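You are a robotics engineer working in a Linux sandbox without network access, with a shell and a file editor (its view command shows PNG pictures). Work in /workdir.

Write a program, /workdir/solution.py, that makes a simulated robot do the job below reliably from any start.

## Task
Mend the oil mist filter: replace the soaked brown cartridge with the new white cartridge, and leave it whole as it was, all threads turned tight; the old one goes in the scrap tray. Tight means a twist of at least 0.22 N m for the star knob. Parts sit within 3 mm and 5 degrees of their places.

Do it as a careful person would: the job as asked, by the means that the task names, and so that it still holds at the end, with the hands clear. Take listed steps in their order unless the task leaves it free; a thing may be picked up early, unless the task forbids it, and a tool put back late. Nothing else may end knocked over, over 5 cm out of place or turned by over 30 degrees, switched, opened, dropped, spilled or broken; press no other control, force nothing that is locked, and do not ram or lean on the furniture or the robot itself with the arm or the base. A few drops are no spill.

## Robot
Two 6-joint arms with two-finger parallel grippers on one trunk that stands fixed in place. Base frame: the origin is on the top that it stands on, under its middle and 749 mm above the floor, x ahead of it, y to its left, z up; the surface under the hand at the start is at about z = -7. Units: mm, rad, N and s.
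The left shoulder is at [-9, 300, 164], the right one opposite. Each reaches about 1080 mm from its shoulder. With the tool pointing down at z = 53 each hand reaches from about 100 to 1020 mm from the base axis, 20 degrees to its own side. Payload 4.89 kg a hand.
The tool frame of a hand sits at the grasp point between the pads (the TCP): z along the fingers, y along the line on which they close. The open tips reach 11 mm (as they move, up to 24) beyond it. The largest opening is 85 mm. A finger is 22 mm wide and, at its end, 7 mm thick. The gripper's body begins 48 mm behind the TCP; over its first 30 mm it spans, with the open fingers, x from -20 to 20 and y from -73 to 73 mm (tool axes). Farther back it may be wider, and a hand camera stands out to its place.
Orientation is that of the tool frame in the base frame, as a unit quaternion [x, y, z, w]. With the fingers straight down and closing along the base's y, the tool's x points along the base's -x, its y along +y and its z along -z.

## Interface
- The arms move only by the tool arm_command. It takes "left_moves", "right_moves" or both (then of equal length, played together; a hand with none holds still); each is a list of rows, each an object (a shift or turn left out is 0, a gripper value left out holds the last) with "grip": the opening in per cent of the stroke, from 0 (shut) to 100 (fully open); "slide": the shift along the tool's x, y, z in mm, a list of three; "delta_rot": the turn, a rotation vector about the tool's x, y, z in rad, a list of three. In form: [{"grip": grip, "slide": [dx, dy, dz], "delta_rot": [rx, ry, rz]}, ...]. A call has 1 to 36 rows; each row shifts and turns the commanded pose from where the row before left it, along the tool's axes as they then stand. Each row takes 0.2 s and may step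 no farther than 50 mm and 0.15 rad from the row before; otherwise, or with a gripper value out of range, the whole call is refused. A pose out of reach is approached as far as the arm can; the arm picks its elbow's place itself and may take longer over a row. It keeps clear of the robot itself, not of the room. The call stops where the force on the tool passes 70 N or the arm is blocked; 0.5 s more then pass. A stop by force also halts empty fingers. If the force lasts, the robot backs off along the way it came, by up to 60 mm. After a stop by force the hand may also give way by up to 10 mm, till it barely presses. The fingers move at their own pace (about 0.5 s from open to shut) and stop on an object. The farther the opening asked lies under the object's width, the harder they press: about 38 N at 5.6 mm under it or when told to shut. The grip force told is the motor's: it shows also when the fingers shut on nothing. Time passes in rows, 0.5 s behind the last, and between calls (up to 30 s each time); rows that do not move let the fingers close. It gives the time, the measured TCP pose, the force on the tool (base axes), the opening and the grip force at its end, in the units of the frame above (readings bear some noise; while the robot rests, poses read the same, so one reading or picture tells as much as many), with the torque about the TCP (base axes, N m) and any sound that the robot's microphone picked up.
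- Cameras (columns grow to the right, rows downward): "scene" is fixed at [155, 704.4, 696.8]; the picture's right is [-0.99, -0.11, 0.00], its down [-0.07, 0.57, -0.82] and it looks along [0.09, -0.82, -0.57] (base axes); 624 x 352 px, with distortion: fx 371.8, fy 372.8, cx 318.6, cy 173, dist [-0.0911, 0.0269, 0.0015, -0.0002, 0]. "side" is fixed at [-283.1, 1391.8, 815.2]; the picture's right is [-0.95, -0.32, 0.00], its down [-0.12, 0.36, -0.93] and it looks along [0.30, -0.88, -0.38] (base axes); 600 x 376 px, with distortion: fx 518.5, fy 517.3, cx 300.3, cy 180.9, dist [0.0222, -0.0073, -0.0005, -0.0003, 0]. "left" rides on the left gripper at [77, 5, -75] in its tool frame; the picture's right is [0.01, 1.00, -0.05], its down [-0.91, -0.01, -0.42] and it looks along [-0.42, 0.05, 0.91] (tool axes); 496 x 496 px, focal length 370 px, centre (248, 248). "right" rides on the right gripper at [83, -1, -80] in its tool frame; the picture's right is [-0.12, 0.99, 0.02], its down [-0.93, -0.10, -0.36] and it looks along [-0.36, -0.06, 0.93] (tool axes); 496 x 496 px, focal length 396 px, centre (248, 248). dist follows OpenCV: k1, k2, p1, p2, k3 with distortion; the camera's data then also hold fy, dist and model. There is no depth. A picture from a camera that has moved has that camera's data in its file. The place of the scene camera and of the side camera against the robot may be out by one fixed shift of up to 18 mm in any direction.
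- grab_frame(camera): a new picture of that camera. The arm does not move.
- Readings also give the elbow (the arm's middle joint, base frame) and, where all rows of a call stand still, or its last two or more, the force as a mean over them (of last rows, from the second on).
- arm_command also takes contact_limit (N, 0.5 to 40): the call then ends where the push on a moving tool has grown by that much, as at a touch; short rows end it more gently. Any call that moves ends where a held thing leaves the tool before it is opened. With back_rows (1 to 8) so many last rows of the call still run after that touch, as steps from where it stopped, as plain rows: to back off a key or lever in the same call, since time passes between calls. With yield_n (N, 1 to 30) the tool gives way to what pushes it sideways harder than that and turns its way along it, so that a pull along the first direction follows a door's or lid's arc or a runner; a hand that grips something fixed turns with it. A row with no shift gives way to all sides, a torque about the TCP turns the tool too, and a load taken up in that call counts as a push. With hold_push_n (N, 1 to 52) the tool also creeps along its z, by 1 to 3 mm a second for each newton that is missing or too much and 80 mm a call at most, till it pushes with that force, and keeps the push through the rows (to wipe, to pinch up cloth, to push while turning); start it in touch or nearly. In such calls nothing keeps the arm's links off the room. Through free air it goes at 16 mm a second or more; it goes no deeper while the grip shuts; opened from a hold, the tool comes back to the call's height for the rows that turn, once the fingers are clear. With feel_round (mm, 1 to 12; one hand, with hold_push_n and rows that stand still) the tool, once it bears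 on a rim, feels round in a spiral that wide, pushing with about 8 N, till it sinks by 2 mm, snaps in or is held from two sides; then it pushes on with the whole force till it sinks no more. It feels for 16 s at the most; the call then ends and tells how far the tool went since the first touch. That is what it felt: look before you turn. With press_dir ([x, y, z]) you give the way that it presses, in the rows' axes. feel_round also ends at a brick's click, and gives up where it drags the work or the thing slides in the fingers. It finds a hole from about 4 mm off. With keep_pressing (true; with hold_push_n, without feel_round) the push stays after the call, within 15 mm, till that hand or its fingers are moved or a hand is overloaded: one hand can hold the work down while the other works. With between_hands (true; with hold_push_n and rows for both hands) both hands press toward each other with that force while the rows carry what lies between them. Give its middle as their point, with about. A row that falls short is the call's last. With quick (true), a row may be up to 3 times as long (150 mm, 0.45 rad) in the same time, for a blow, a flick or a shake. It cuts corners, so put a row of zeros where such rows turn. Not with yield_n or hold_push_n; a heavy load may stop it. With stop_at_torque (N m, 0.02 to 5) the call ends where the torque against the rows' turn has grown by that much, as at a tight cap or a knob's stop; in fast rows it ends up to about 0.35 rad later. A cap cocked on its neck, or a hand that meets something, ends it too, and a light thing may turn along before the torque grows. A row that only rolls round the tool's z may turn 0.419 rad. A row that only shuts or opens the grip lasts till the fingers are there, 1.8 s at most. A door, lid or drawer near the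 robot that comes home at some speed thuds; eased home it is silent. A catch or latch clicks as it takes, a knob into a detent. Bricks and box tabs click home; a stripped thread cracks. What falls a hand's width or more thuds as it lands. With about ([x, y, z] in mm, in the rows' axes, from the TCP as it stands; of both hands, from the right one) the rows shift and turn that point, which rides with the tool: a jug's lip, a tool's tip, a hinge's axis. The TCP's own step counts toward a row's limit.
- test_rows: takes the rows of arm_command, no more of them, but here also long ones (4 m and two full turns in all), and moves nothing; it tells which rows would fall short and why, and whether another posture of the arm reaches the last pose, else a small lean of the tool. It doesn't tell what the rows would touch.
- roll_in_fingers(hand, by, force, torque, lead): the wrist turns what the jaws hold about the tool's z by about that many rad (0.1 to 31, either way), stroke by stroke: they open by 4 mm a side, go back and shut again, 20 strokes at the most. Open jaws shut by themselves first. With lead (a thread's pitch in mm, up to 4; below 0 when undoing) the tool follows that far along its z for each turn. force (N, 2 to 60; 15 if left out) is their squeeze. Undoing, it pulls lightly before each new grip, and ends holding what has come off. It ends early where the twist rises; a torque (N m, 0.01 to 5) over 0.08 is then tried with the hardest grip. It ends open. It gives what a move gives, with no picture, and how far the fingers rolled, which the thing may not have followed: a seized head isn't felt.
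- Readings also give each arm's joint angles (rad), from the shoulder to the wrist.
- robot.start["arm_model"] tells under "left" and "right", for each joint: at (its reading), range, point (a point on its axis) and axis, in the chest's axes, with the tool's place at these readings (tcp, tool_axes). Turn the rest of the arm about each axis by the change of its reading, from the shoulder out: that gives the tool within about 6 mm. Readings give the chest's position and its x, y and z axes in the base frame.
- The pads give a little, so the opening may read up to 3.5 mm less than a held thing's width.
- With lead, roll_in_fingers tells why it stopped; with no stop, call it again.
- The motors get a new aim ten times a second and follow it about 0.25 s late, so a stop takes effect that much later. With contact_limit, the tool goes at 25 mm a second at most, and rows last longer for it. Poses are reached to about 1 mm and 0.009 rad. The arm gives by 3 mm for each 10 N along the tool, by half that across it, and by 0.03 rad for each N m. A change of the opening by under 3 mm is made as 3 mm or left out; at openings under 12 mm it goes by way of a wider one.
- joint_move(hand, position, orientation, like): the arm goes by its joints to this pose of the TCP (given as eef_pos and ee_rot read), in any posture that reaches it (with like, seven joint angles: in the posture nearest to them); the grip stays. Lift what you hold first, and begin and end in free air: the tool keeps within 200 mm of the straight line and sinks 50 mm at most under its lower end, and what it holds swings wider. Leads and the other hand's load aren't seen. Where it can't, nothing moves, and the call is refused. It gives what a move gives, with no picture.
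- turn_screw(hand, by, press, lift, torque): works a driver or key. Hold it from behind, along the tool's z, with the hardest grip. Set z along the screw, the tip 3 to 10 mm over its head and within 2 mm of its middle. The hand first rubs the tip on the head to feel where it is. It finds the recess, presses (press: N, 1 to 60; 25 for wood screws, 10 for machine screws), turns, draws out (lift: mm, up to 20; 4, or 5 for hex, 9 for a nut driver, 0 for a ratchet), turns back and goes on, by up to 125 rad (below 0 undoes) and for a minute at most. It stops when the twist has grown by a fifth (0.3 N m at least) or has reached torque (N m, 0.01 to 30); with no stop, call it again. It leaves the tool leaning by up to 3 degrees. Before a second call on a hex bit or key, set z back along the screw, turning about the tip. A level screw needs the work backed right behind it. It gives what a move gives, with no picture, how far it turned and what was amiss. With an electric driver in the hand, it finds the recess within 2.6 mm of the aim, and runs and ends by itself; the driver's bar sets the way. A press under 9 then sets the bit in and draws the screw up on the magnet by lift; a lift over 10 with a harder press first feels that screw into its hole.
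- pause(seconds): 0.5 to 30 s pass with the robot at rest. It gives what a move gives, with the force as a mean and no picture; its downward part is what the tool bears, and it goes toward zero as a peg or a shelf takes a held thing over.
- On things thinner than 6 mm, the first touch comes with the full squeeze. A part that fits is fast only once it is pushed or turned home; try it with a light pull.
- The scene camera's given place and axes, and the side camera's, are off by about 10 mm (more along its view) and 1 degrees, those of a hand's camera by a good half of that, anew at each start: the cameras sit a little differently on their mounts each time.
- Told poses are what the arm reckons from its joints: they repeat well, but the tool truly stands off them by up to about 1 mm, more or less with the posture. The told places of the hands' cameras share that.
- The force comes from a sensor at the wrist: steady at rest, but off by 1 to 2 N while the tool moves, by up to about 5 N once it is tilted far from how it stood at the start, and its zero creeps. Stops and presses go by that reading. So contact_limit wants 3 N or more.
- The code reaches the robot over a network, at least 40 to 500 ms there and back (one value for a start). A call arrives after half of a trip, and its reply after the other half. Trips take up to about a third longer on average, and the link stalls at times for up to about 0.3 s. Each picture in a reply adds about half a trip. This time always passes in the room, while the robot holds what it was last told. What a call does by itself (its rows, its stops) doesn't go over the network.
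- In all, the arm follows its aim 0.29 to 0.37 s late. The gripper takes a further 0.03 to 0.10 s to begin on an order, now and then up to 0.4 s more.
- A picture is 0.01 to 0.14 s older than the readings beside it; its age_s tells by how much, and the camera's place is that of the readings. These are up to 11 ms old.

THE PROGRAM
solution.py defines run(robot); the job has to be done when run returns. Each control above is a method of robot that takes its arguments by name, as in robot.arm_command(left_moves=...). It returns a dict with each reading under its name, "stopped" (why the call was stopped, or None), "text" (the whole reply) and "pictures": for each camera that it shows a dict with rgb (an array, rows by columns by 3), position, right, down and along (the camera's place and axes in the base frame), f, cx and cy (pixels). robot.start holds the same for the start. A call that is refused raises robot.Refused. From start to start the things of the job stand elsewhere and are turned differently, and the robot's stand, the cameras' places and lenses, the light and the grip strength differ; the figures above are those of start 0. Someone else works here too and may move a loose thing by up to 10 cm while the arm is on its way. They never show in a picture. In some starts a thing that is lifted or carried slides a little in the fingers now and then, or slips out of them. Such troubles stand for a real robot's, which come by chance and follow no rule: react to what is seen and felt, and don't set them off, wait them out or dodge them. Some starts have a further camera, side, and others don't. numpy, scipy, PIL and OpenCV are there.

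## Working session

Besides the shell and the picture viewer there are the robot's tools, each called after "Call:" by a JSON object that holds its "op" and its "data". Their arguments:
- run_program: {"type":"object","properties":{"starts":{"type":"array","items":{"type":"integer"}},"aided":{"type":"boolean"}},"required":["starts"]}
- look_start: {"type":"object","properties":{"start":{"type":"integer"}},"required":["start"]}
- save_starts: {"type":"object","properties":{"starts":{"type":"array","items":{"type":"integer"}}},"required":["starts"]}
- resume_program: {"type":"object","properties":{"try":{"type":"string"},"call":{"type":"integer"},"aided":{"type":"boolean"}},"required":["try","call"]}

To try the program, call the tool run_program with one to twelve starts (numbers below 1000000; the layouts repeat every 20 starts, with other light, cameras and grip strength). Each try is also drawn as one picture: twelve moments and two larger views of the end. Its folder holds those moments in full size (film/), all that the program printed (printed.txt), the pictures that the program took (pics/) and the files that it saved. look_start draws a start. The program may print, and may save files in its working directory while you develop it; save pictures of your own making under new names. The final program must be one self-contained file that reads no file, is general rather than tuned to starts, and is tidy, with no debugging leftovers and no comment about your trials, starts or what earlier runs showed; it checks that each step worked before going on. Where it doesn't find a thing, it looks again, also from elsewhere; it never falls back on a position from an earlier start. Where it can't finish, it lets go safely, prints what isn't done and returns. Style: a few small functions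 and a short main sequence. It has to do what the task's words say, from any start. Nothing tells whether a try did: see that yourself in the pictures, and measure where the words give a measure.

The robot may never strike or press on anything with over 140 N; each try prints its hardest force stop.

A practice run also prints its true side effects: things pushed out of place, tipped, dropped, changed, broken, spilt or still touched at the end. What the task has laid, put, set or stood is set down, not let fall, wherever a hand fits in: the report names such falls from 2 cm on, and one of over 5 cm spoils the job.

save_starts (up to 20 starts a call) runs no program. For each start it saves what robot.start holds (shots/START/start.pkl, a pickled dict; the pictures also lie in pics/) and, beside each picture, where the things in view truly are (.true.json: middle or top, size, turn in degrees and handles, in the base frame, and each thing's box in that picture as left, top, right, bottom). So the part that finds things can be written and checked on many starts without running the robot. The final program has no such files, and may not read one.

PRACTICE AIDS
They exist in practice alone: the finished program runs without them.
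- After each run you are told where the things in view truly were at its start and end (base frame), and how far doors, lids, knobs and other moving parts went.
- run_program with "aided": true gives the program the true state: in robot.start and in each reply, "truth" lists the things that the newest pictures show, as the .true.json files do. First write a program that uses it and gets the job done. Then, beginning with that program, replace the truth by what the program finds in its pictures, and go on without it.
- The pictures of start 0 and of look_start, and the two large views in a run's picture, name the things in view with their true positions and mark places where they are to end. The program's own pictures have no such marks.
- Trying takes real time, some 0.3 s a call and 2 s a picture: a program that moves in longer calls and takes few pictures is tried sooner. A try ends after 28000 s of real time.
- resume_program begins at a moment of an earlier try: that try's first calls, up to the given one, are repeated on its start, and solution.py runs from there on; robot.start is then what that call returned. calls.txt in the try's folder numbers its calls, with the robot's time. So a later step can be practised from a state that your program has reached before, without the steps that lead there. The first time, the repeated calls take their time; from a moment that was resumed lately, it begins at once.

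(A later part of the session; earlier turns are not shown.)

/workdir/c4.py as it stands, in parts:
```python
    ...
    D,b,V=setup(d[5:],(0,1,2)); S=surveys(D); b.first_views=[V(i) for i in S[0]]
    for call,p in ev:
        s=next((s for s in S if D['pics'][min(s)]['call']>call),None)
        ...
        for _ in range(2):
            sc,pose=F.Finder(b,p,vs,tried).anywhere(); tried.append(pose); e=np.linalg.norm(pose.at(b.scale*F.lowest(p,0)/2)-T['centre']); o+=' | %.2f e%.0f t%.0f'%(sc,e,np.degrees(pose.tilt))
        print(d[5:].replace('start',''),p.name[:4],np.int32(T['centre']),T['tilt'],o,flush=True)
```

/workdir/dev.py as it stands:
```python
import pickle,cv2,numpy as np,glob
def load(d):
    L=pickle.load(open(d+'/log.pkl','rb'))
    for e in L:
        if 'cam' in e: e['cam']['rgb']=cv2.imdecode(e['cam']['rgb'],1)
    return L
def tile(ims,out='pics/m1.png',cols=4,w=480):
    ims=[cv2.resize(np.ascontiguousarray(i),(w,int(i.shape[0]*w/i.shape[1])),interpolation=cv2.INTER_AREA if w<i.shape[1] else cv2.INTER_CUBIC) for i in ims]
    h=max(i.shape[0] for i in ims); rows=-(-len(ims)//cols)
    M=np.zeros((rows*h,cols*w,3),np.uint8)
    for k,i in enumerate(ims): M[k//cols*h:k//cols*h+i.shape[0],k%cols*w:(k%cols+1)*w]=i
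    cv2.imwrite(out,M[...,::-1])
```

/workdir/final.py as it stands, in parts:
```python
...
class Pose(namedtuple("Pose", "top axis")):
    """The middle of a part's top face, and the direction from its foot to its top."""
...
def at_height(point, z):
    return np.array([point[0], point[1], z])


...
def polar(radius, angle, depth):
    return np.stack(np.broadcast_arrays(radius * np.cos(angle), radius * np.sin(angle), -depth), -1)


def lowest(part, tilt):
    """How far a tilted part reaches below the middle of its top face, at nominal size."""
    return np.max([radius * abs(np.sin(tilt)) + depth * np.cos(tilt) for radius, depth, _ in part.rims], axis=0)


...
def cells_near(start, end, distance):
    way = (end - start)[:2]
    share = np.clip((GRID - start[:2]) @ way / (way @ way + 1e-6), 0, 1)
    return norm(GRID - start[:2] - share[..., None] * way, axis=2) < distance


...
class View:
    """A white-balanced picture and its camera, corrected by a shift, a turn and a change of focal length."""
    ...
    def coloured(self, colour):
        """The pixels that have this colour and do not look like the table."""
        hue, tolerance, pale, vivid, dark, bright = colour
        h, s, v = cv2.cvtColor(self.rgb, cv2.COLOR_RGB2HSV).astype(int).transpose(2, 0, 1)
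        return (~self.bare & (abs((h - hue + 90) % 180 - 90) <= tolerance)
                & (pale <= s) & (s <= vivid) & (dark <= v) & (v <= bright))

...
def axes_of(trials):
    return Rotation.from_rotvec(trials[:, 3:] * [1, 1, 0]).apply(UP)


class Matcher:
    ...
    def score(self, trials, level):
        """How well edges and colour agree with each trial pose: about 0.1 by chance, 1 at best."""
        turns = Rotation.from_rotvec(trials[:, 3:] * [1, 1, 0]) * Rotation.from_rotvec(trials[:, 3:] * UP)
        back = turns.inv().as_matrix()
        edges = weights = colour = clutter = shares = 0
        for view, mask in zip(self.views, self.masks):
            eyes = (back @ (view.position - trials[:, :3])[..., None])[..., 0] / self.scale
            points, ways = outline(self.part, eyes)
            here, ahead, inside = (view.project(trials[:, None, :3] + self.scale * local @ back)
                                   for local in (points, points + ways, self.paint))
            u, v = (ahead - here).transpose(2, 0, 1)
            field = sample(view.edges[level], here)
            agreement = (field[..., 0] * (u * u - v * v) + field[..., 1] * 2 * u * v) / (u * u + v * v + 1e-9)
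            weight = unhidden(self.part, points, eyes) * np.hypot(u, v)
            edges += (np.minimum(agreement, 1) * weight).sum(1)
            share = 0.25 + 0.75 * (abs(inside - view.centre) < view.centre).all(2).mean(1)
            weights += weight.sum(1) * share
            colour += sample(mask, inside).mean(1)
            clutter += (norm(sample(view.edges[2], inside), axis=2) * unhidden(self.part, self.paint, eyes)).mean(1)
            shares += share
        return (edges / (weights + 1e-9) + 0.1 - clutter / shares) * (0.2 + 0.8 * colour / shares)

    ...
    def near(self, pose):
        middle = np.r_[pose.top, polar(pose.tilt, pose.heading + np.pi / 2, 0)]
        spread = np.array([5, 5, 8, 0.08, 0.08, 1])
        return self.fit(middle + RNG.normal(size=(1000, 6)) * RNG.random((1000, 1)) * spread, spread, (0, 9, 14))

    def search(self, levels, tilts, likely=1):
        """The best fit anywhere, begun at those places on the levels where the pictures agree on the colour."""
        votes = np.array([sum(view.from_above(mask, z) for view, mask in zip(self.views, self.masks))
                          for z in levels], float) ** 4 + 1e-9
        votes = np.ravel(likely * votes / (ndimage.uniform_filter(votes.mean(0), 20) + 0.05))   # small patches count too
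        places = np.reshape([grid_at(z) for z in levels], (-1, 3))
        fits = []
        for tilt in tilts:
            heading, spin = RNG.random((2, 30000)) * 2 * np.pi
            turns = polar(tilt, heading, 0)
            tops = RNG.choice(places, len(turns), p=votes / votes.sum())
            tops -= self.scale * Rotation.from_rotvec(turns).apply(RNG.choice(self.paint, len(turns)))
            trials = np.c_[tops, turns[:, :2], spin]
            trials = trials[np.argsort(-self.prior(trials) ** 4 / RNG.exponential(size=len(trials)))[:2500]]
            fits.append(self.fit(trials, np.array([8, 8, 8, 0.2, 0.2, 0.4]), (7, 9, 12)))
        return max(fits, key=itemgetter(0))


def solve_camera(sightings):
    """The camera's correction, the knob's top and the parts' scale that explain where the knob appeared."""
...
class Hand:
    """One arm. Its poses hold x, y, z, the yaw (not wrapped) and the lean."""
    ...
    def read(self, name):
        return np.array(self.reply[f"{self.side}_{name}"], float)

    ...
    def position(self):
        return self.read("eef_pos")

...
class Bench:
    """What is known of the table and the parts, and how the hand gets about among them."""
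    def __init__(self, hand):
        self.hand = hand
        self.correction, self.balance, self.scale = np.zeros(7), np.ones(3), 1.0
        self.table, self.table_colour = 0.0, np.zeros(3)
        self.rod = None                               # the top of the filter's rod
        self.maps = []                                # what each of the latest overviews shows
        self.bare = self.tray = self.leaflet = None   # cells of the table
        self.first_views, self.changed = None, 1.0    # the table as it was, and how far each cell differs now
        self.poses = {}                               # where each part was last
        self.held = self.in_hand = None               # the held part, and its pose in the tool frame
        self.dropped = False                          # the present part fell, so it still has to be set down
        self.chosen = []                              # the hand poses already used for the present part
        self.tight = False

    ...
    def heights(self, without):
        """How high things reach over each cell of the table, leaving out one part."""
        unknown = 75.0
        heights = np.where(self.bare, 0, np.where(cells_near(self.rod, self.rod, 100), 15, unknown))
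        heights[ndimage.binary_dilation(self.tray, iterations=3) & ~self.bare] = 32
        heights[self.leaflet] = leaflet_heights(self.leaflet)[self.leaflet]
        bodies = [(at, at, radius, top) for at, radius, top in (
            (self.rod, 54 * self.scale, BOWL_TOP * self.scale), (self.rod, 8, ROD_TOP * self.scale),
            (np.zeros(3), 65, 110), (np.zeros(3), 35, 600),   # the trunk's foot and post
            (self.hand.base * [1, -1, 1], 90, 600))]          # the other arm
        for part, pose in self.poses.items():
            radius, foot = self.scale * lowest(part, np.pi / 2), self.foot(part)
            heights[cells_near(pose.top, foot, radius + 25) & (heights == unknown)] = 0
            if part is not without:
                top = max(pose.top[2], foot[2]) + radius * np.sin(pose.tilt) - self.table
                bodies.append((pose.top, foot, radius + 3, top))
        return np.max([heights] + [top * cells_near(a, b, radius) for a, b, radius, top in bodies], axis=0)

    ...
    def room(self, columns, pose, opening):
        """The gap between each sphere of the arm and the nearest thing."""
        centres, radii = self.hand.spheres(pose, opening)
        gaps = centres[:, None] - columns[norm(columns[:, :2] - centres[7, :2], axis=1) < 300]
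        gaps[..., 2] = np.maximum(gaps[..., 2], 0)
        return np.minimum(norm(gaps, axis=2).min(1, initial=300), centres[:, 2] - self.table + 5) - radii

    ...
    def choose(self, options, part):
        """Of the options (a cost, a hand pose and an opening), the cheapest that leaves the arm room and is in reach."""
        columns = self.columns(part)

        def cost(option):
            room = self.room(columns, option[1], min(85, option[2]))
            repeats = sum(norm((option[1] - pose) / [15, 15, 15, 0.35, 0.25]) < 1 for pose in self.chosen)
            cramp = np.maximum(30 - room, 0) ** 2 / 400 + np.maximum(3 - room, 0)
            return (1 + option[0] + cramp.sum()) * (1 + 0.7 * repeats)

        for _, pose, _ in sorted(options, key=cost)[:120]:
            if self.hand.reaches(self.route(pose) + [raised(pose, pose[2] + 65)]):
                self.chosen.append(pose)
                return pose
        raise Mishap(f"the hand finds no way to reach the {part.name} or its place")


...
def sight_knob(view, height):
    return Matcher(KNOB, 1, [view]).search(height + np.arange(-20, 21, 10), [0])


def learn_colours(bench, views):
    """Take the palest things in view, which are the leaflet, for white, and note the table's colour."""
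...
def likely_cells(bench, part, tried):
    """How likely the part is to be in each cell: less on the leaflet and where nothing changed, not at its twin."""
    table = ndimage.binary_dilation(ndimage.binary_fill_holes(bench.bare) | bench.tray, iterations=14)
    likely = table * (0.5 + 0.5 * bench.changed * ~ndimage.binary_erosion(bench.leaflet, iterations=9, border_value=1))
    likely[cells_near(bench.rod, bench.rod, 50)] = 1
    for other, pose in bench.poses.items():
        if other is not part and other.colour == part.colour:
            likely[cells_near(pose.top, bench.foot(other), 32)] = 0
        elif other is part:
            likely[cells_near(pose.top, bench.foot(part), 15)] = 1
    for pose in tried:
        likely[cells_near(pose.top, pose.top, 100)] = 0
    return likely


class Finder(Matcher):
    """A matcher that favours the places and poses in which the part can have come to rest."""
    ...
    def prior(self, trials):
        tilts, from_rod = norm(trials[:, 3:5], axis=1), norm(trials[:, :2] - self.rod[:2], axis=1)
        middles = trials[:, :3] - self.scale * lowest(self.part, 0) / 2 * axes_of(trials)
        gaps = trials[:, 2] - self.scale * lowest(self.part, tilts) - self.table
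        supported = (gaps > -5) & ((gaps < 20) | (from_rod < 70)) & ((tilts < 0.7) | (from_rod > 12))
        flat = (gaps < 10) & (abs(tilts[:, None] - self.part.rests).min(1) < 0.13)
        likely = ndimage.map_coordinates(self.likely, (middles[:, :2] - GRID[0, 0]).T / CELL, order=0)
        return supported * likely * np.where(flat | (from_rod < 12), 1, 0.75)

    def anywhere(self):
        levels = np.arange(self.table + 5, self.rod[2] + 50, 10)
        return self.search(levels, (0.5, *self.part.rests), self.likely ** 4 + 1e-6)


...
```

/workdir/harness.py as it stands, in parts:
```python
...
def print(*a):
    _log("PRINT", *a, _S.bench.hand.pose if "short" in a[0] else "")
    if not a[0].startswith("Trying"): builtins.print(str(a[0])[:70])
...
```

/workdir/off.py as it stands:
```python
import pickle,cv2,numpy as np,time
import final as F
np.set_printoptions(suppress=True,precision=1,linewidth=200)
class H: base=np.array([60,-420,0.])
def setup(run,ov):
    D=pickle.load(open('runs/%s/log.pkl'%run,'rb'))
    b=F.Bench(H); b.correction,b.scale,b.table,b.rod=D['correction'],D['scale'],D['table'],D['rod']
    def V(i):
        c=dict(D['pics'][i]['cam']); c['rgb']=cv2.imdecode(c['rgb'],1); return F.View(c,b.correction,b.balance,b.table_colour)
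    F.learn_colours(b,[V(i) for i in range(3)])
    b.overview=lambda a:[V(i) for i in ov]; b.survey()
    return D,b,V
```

View /workdir/runs/028_start50/film.png

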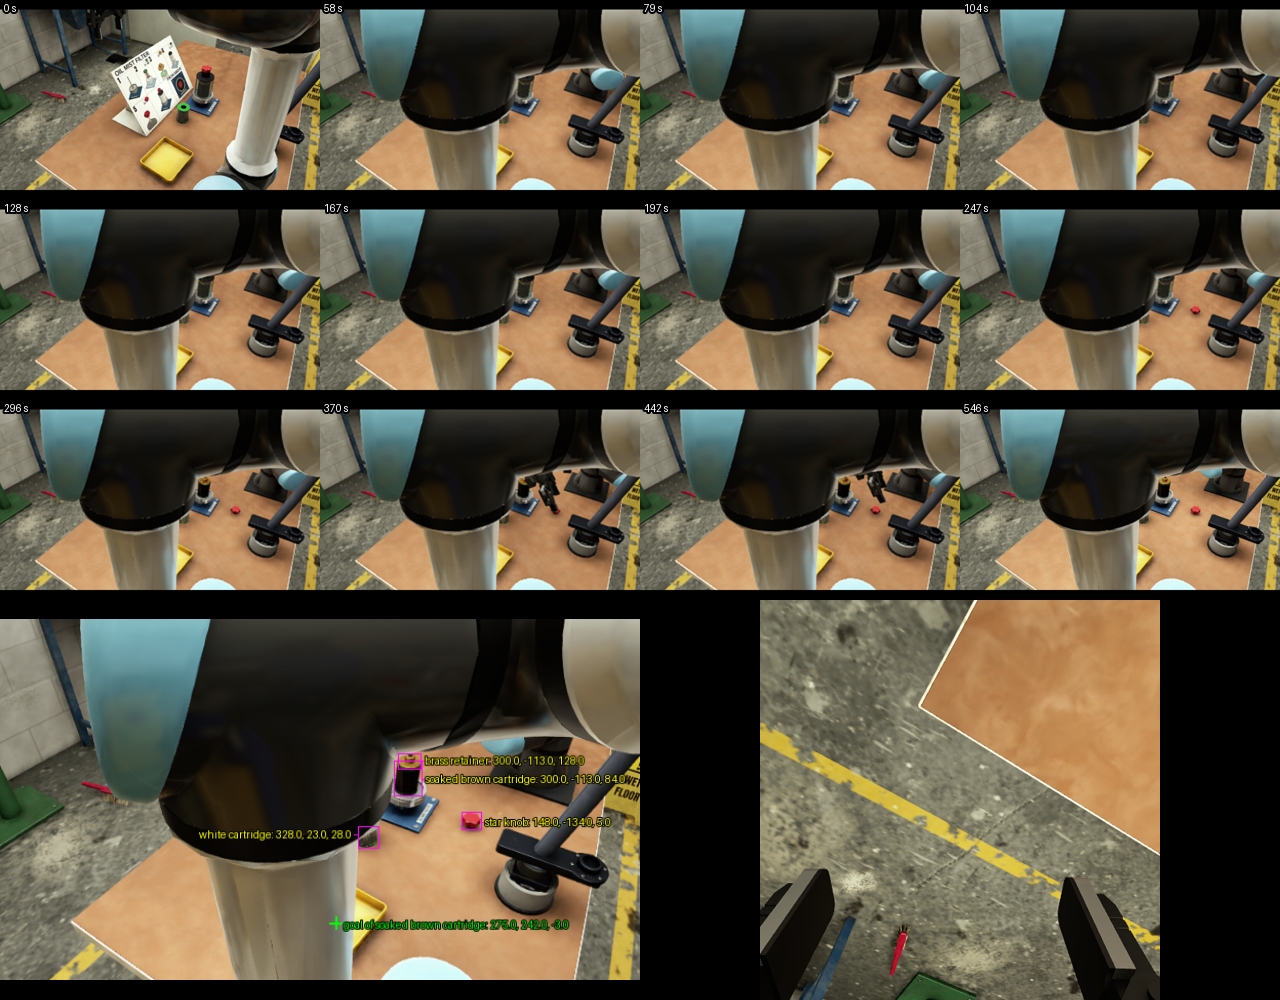

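```bash
cd /workdir && cat > un.py <<'E'
# rebuild a bench from the pictures of an unaided run
import glob,json,cv2,numpy as np,final as F
np.set_printoptions(suppress=True,precision=1,linewidth=200)
def load(run,table):
    P=[]
    for f in sorted(glob.glob('runs/%s/pics/*_right.json'%run))[1:]:
        c=json.load(open(f)); c['position']=np.array(c['position']); c['rgb']=np.ascontiguousarray(cv2.imread(f[:-4]+'png')[...,::-1]); P.append(c)
    h=F.Hand.__new__(F.Hand); h.base=np.array([60,-420,0.]); b=F.Bench(h)
    V=lambda i:F.View(P[i],b.correction,b.balance,b.table_colour)
    F.learn_colours(b,[V(i) for i in range(3)])
    S=[(V(i),F.sight_knob(V(i),190)[1]) for i in range(3,12)]
    c,top,s=F.solve_camera(S); c[:3]+=(table+195*s-top[2])*S[0][0].axes[2]
    b.correction,b.scale,b.table,b.rod=c,s,table,F.at_height(top,table+179*s)
    def survey(ids,a=0):
        b.overview=lambda a:sorted([V(i) for i in ids],key=lambda v:v.position[1]); return b.survey(a)
    survey((12,13,14)); return P,b,V,survey
E
cat > c11.py <<'E'
from un import *
from dev import tile
P,b,V,survey=load('028_start50',-6)
hi=[i for i,p in enumerate(P) if p['position'][2]>480]; print(hi)
ims=[]
for a,ids in enumerate(np.reshape(hi[-9:],(3,3))):
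    vs=survey(ids,a); f=F.Finder(b,F.HOOD,vs); print(a,f.anywhere())
    R=[f.near(F.Pose(np.array([264,-564,31])+F.polar(57,h,0),F.polar(1,h,0))) for h in np.arange(0,6.3,.3)]; print('  true',max(R,key=lambda r:r[0]))
    im=vs[0].rgb.copy(); ims.append(im.copy()); k=f.masks[0]; im[k>0]=im[k>0]//2+np.uint8([0,120,0]); ims.append(im)
tile(ims[:2]+ims[4:],cols=4,w=420)
E
python c11.py
```

```text
[0, 1, 2, 12, 13, 14, 20, 21, 22, 28, 29, 30, 33, 34, 35, 42, 43, 44, 51, 52, 53]
0 (np.float64(0.24944071214168628), Pose(top=array([ 237.4, -106.4,   49.2]), axis=array([-1. , -0. ,  0.1])))
  true (np.float64(0.13286434185540327), Pose(top=array([ 257. , -629.5,   36.9]), axis=array([-0.1, -1. , -0.1])))
1 (np.float64(0.3067836333662439), Pose(top=array([235.7, -99.7,  41.1]), axis=array([-1., -0.,  0.])))
  true (np.float64(0.1375151427430166), Pose(top=array([ 232.2, -553.4,   42.4]), axis=array([-1. ,  0. ,  0.1])))
2 (np.float64(0.17626837282535834), Pose(top=array([ 368.3, -110.4,   41.1]), axis=array([1. , 0.1, 0. ])))
  true (np.float64(0.1200678949111603), Pose(top=array([ 267.5, -511.3,   25.2]), axis=array([ 0. ,  1. , -0.1])))
```

View /workdir/pics/m1.png

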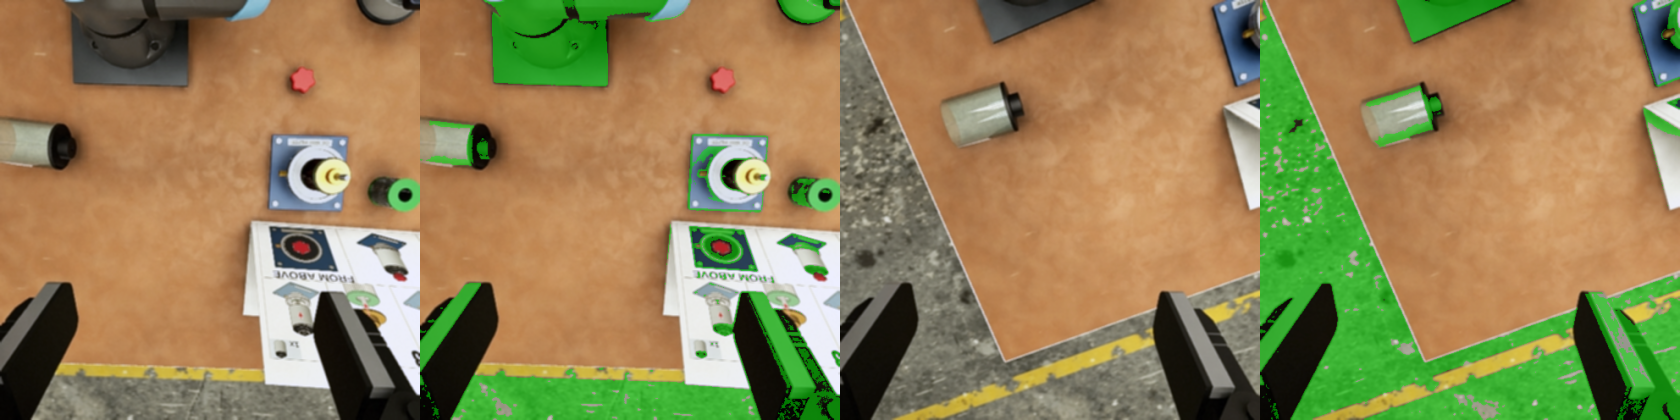

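```bash
cd /workdir && python - <<'E'
s=open('final.py').read()
def rep(a,b,n=1):
    global s
    assert s.count(a)==n,(s.count(a),a)
    s=s.replace(a,b)
rep('''        """The pixels that have this colour and do not look like the table."""''','''        """The pixels that have this colour and do not look like the table. What is near black is never vivid."""''')
rep("(s <= vivid)","(s * np.minimum(v / 90, 1) <= vivid)")
rep('''        votes = np.ravel(likely * votes / (ndimage.uniform_filter(votes.mean(0), 20) + 0.05))   # small patches count too
''','''        votes /= ndimage.uniform_filter(votes.mean(0), 20) + 0.05   # small patches count too
        votes = np.ravel(votes * likely)
''')
rep("the cheapest that leaves the arm room and is in reach.","the cheapest in reach that leaves the arm room.")
open('final.py','w').write(s)
E
python c11.py; sed -i "s/for call,p in ev:/for call,p in ev:\n        if p is not F.HOOD: continue/" c4.py; export OMP_NUM_THREADS=1; (python c4.py 022_start1 023_start1 > /tmp/a.txt &  python c4.py 026 027_start4 023_start5 023_start6 > /tmp/b.txt; wait); cat /tmp/a.txt /tmp/b.txt
```

```text
[0, 1, 2, 12, 13, 14, 20, 21, 22, 28, 29, 30, 33, 34, 35, 42, 43, 44, 51, 52, 53]
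0 (np.float64(0.24681688598555443), Pose(top=array([ 237.3, -105.9,   48.2]), axis=array([-1. , -0. ,  0.1])))
  true (np.float64(0.2595067410144232), Pose(top=array([ 268.3, -510.4,   26.6]), axis=array([ 0.1,  1. , -0. ])))
1 (np.float64(0.31136991743000353), Pose(top=array([235.6, -99.2,  41.3]), axis=array([-1., -0.,  0.])))
  true (np.float64(0.2499355082401184), Pose(top=array([ 268.8, -510.5,   27.8]), axis=array([ 0.1,  1. , -0. ])))
2 (np.float64(0.19512881716191108), Pose(top=array([ 311.6, -130.4,   -4.4]), axis=array([-0. , -0.1, -1. ])))
  true (np.float64(0.17094841210568168), Pose(top=array([ 268.3, -507.7,   32.6]), axis=array([ 0.1,  1. , -0. ])))
022_10 hood [ 285 -111  128] 22  | 0.48 e1 t23 | 0.22 e347 t93
022_14 hood [-68 177  29] 90  | 0.26 e390 t172 | 0.24 e4 t91
022_15 hood [456 232  32] 90  | 0.36 e1 t90 | 0.24 e205 t173
022_15 hood [398  75  32] 90  | 0.23 e215 t94 | 0.29 e3 t89
022_16 hood [ 348 -110  123] 1  | 0.57 e2 t1 | 0.26 e196 t95
022_18 hood [198 105  34] 90  | 0.41 e2 t90 | 0.23 e72 t87
026_12 hood [328 -98 122] 2  | 0.64 e1 t2 | 0.19 e318 t173
026_12 hood [332 -98 122] 3  | 0.65 e2 t3 | 0.25 e310 t97
026_14 hood [ 251 -107  122] 22  | 0.47 e2 t23 | 0.17 e571 t93
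026_14 hood [ 239 -117  106] 2  | 0.60 e3 t2 | 0.25 e264 t172
026_18 hood [ -91 -154   34] 89  | 0.21 e413 t180 | 0.20 e191 t178
026_23 hood [ 345 -304   56] 0  | 0.54 e3 t2 | 0.20 e232 t178
026_27 hood [326 -87 119] 23  | 0.48 e2 t23 | 0.23 e563 t83
026_37 hood [351 -87 125] 23  | 0.45 e8 t23 | 0.15 e436 t90
026_37 hood [360 -77 105] 0  | 0.57 e8 t0 | 0.15 e445 t90
027_40 hood [186 178  55] 141  | 0.24 e281 t177 | 0.24 e237 t173
027_41 hood [ 164 -115   59] 0  | 0.62 e2 t1 | 0.25 e377 t93
027_42 hood [ 413 -221   52] 0  | 0.52 e2 t1 | 0.22 e205 t94
027_42 hood [ 406 -280   52] 0  | 0.52 e1 t1 | 0.21 e245 t174
027_43 hood [ 249 -220   56] 0  | 0.54 e1 t0 | 0.20 e158 t178
027_43 hood [ 290 -210   56] 0  | 0.59 e1 t1 | 0.21 e149 t178
027_45 hood [ 175 -345   31] 90  | 0.41 e3 t90 | 0.24 e294 t97
```

```bash
cd /workdir && python - <<'E'
s=open('final.py').read()
def rep(a,b,n=1):
    global s
    assert s.count(a)==n,(s.count(a),a)
    s=s.replace(a,b)
a=s.index("        tilts, from_rod = "); b=s.index("        flat = ")
s=s[:a]+'''        middles = trials[:, :3] - self.scale * lowest(self.part, 0) / 2 * axes_of(trials)
        tilts, from_rod = norm(trials[:, 3:5], axis=1), norm(middles[:, :2] - self.rod[:2], axis=1)
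        gaps = trials[:, 2] - self.scale * lowest(self.part, tilts) - self.table
        supported = np.where(gaps < 20, (gaps > -6) & (from_rod > 25 + lowest(self.part, np.pi / 2)),
                             (from_rod < 70) & ((tilts < 0.7) | (from_rod > 0.8 * lowest(self.part, np.pi / 2))))
'''+s[b:]
rep("np.where(flat | (from_rod < 12), 1, 0.75)","np.where(flat | (from_rod < 12), 1, 0.8)")
rep('''    for pose in tried:
        likely[cells_near(pose.top, pose.top, 100)] = 0
''','''    for point in np.outer([1, 0, -1], [0, bench.hand.base[1]]) + np.outer([1, 0, 1], [bench.hand.base[0], 0]):
        likely[cells_near(point, point, 70)] = 0
    for pose in tried:
        likely[cells_near(pose.top, pose.top, 100)] = 0
''')
rep('''    for point in np.outer([1, 0, -1], [0, bench.hand.base[1]]) + np.outer([1, 0, 1], [bench.hand.base[0], 0]):
''','''    for point in bench.robot_feet:
''')
rep('''        self.hand = hand
''','''        self.hand = hand
        self.robot_feet = hand.base, np.zeros(3), hand.base * [1, -1, 1]   # this arm, the trunk, the other arm
''')
rep('''            (np.zeros(3), 65, 110), (np.zeros(3), 35, 600),   # the trunk's foot and post
            (self.hand.base * [1, -1, 1], 90, 600))]          # the other arm
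''','''            (trunk, 65, 110), (trunk, 35, 600), (other_arm, 90, 600))]
''')
rep('''        unknown = 75.0
''','''        unknown, (_, trunk, other_arm) = 75.0, self.robot_feet
''')
rep("share = 0.25 + 0.75 *","share = 0.12 + 0.88 *")
open('final.py','w').write(s)
E
python c11.py; sed -i "s/if p is not F.HOOD: continue/pass/; s/o+=' | %.2f e%.0f t%.0f'%(sc,e,np.degrees(pose.tilt))/o+=' | %.2f e%.0f t%.0f'%(sc,e,np.degrees(pose.tilt))+(str(np.int32(pose.at(b.scale*F.lowest(p,0)\/2))) if e>30 else '')/" c4.py; export OMP_NUM_THREADS=1; (python c4.py 022_start1 022_start23 026_start1 > /tmp/a.txt &  python c4.py 026_start[2-5] 027_start4 > /tmp/b.txt; wait); cat /tmp/a.txt /tmp/b.txt| wc -l;  cat /tmp/a.txt /tmp/b.txt | awk -F'|' '{split($2,a," "); split($3,b," "); if (a[1]<0.42||b[1]>0.28) print}'
```

```text
[0, 1, 2, 12, 13, 14, 20, 21, 22, 28, 29, 30, 33, 34, 35, 42, 43, 44, 51, 52, 53]
0 (np.float64(0.3582709138291392), Pose(top=array([ 268.2, -509.9,   27.2]), axis=array([ 0.1,  1. , -0. ])))
  true (np.float64(0.35936272266261465), Pose(top=array([ 268.2, -510.5,   26.3]), axis=array([ 0.1,  1. , -0. ])))
1 (np.float64(0.3406397848934041), Pose(top=array([ 268.8, -511.2,   26.6]), axis=array([ 0.1,  1. , -0. ])))
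  true (np.float64(0.3406722253068601), Pose(top=array([ 268.7, -510.9,   27.1]), axis=array([ 0.1,  1. , -0. ])))
2 (np.float64(0.2706275731795971), Pose(top=array([ 268.9, -507.7,   34. ]), axis=array([ 0.1,  1. , -0. ])))
  true (np.float64(0.27165788410505315), Pose(top=array([ 269.6, -507.4,   36. ]), axis=array([ 0.1,  1. , -0. ])))
Still running in the background as job /tmp/bash_jobs.1000/62b0dbba3e18 (pid 7860).
```

```bash
cd /workdir; cat /tmp/bash_jobs.1000/62b0dbba3e18/rc; tail -60 /tmp/bash_jobs.1000/62b0dbba3e18/stdout; wc -l /tmp/a.txt /tmp/b.txt; diff final.py final_v4.py
```

```text
[0, 1, 2, 12, 13, 14, 20, 21, 22, 28, 29, 30, 33, 34, 35, 42, 43, 44, 51, 52, 53]
0 (np.float64(0.3582709138291392), Pose(top=array([ 268.2, -509.9,   27.2]), axis=array([ 0.1,  1. , -0. ])))
  true (np.float64(0.35936272266261465), Pose(top=array([ 268.2, -510.5,   26.3]), axis=array([ 0.1,  1. , -0. ])))
1 (np.float64(0.3406397848934041), Pose(top=array([ 268.8, -511.2,   26.6]), axis=array([ 0.1,  1. , -0. ])))
  true (np.float64(0.3406722253068601), Pose(top=array([ 268.7, -510.9,   27.1]), axis=array([ 0.1,  1. , -0. ])))
2 (np.float64(0.2706275731795971), Pose(top=array([ 268.9, -507.7,   34. ]), axis=array([ 0.1,  1. , -0. ])))
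  true (np.float64(0.27165788410505315), Pose(top=array([ 269.6, -507.4,   36. ]), axis=array([ 0.1,  1. , -0. ])))
  38 /tmp/a.txt
  54 /tmp/b.txt
  92 total
175c175
<         """The pixels that have this colour and do not look like the table. What is near black is never vivid."""
---
>         """The pixels that have this colour and do not look like the table."""
179c179
<                 & (pale <= s) & (s * np.minimum(v / 90, 1) <= vivid) & (dark <= v) & (v <= bright))
---
>                 & (pale <= s) & (s <= vivid) & (dark <= v) & (v <= bright))
246c246
<             share = 0.12 + 0.88 * (abs(inside - view.centre) < view.centre).all(2).mean(1)
---
>             share = 0.25 + 0.75 * (abs(inside - view.centre) < view.centre).all(2).mean(1)
273,274c273
<         votes /= ndimage.uniform_filter(votes.mean(0), 20) + 0.05   # small patches count too
<         votes = np.ravel(votes * likely)
---
>         votes = np.ravel(likely * votes / (ndimage.uniform_filter(votes.mean(0), 20) + 0.05))   # small patches count too
460d458
<         self.robot_feet = hand.base, np.zeros(3), hand.base * [1, -1, 1]   # this arm, the trunk, the other arm
513c511
<         unknown, (_, trunk, other_arm) = 75.0, self.robot_feet
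---
>         unknown = 75.0
519c517,518
<             (trunk, 65, 110), (trunk, 35, 600), (other_arm, 90, 600))]
---
>             (np.zeros(3), 65, 110), (np.zeros(3), 35, 600),   # the trunk's foot and post
>             (self.hand.base * [1, -1, 1], 90, 600))]          # the other arm
568c567
<         """Of the options (a cost, a hand pose and an opening), the cheapest in reach that leaves the arm room."""
---
>         """Of the options (a cost, a hand pose and an opening), the cheapest that leaves the arm room and is in reach."""
646,647d644
<     for point in bench.robot_feet:
<         likely[cells_near(point, point, 70)] = 0
660a658
>         tilts, from_rod = norm(trials[:, 3:5], axis=1), norm(trials[:, :2] - self.rod[:2], axis=1)
662d659
<         tilts, from_rod = norm(trials[:, 3:5], axis=1), norm(middles[:, :2] - self.rod[:2], axis=1)
664,665c661
<         supported = np.where(gaps < 20, (gaps > -6) & (from_rod > 25 + lowest(self.part, np.pi / 2)),
<                              (from_rod < 70) & ((tilts < 0.7) | (from_rod > 0.8 * lowest(self.part, np.pi / 2))))
---
>         supported = (gaps > -5) & ((gaps < 20) | (from_rod < 70)) & ((tilts < 0.7) | (from_rod > 12))
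668c664
<         return supported * likely * np.where(flat | (from_rod < 12), 1, 0.8)
---
>         return supported * likely * np.where(flat | (from_rod < 12), 1, 0.75)cat: /tmp/bash_jobs.1000/62b0dbba3e18/rc: No such file or directory
```

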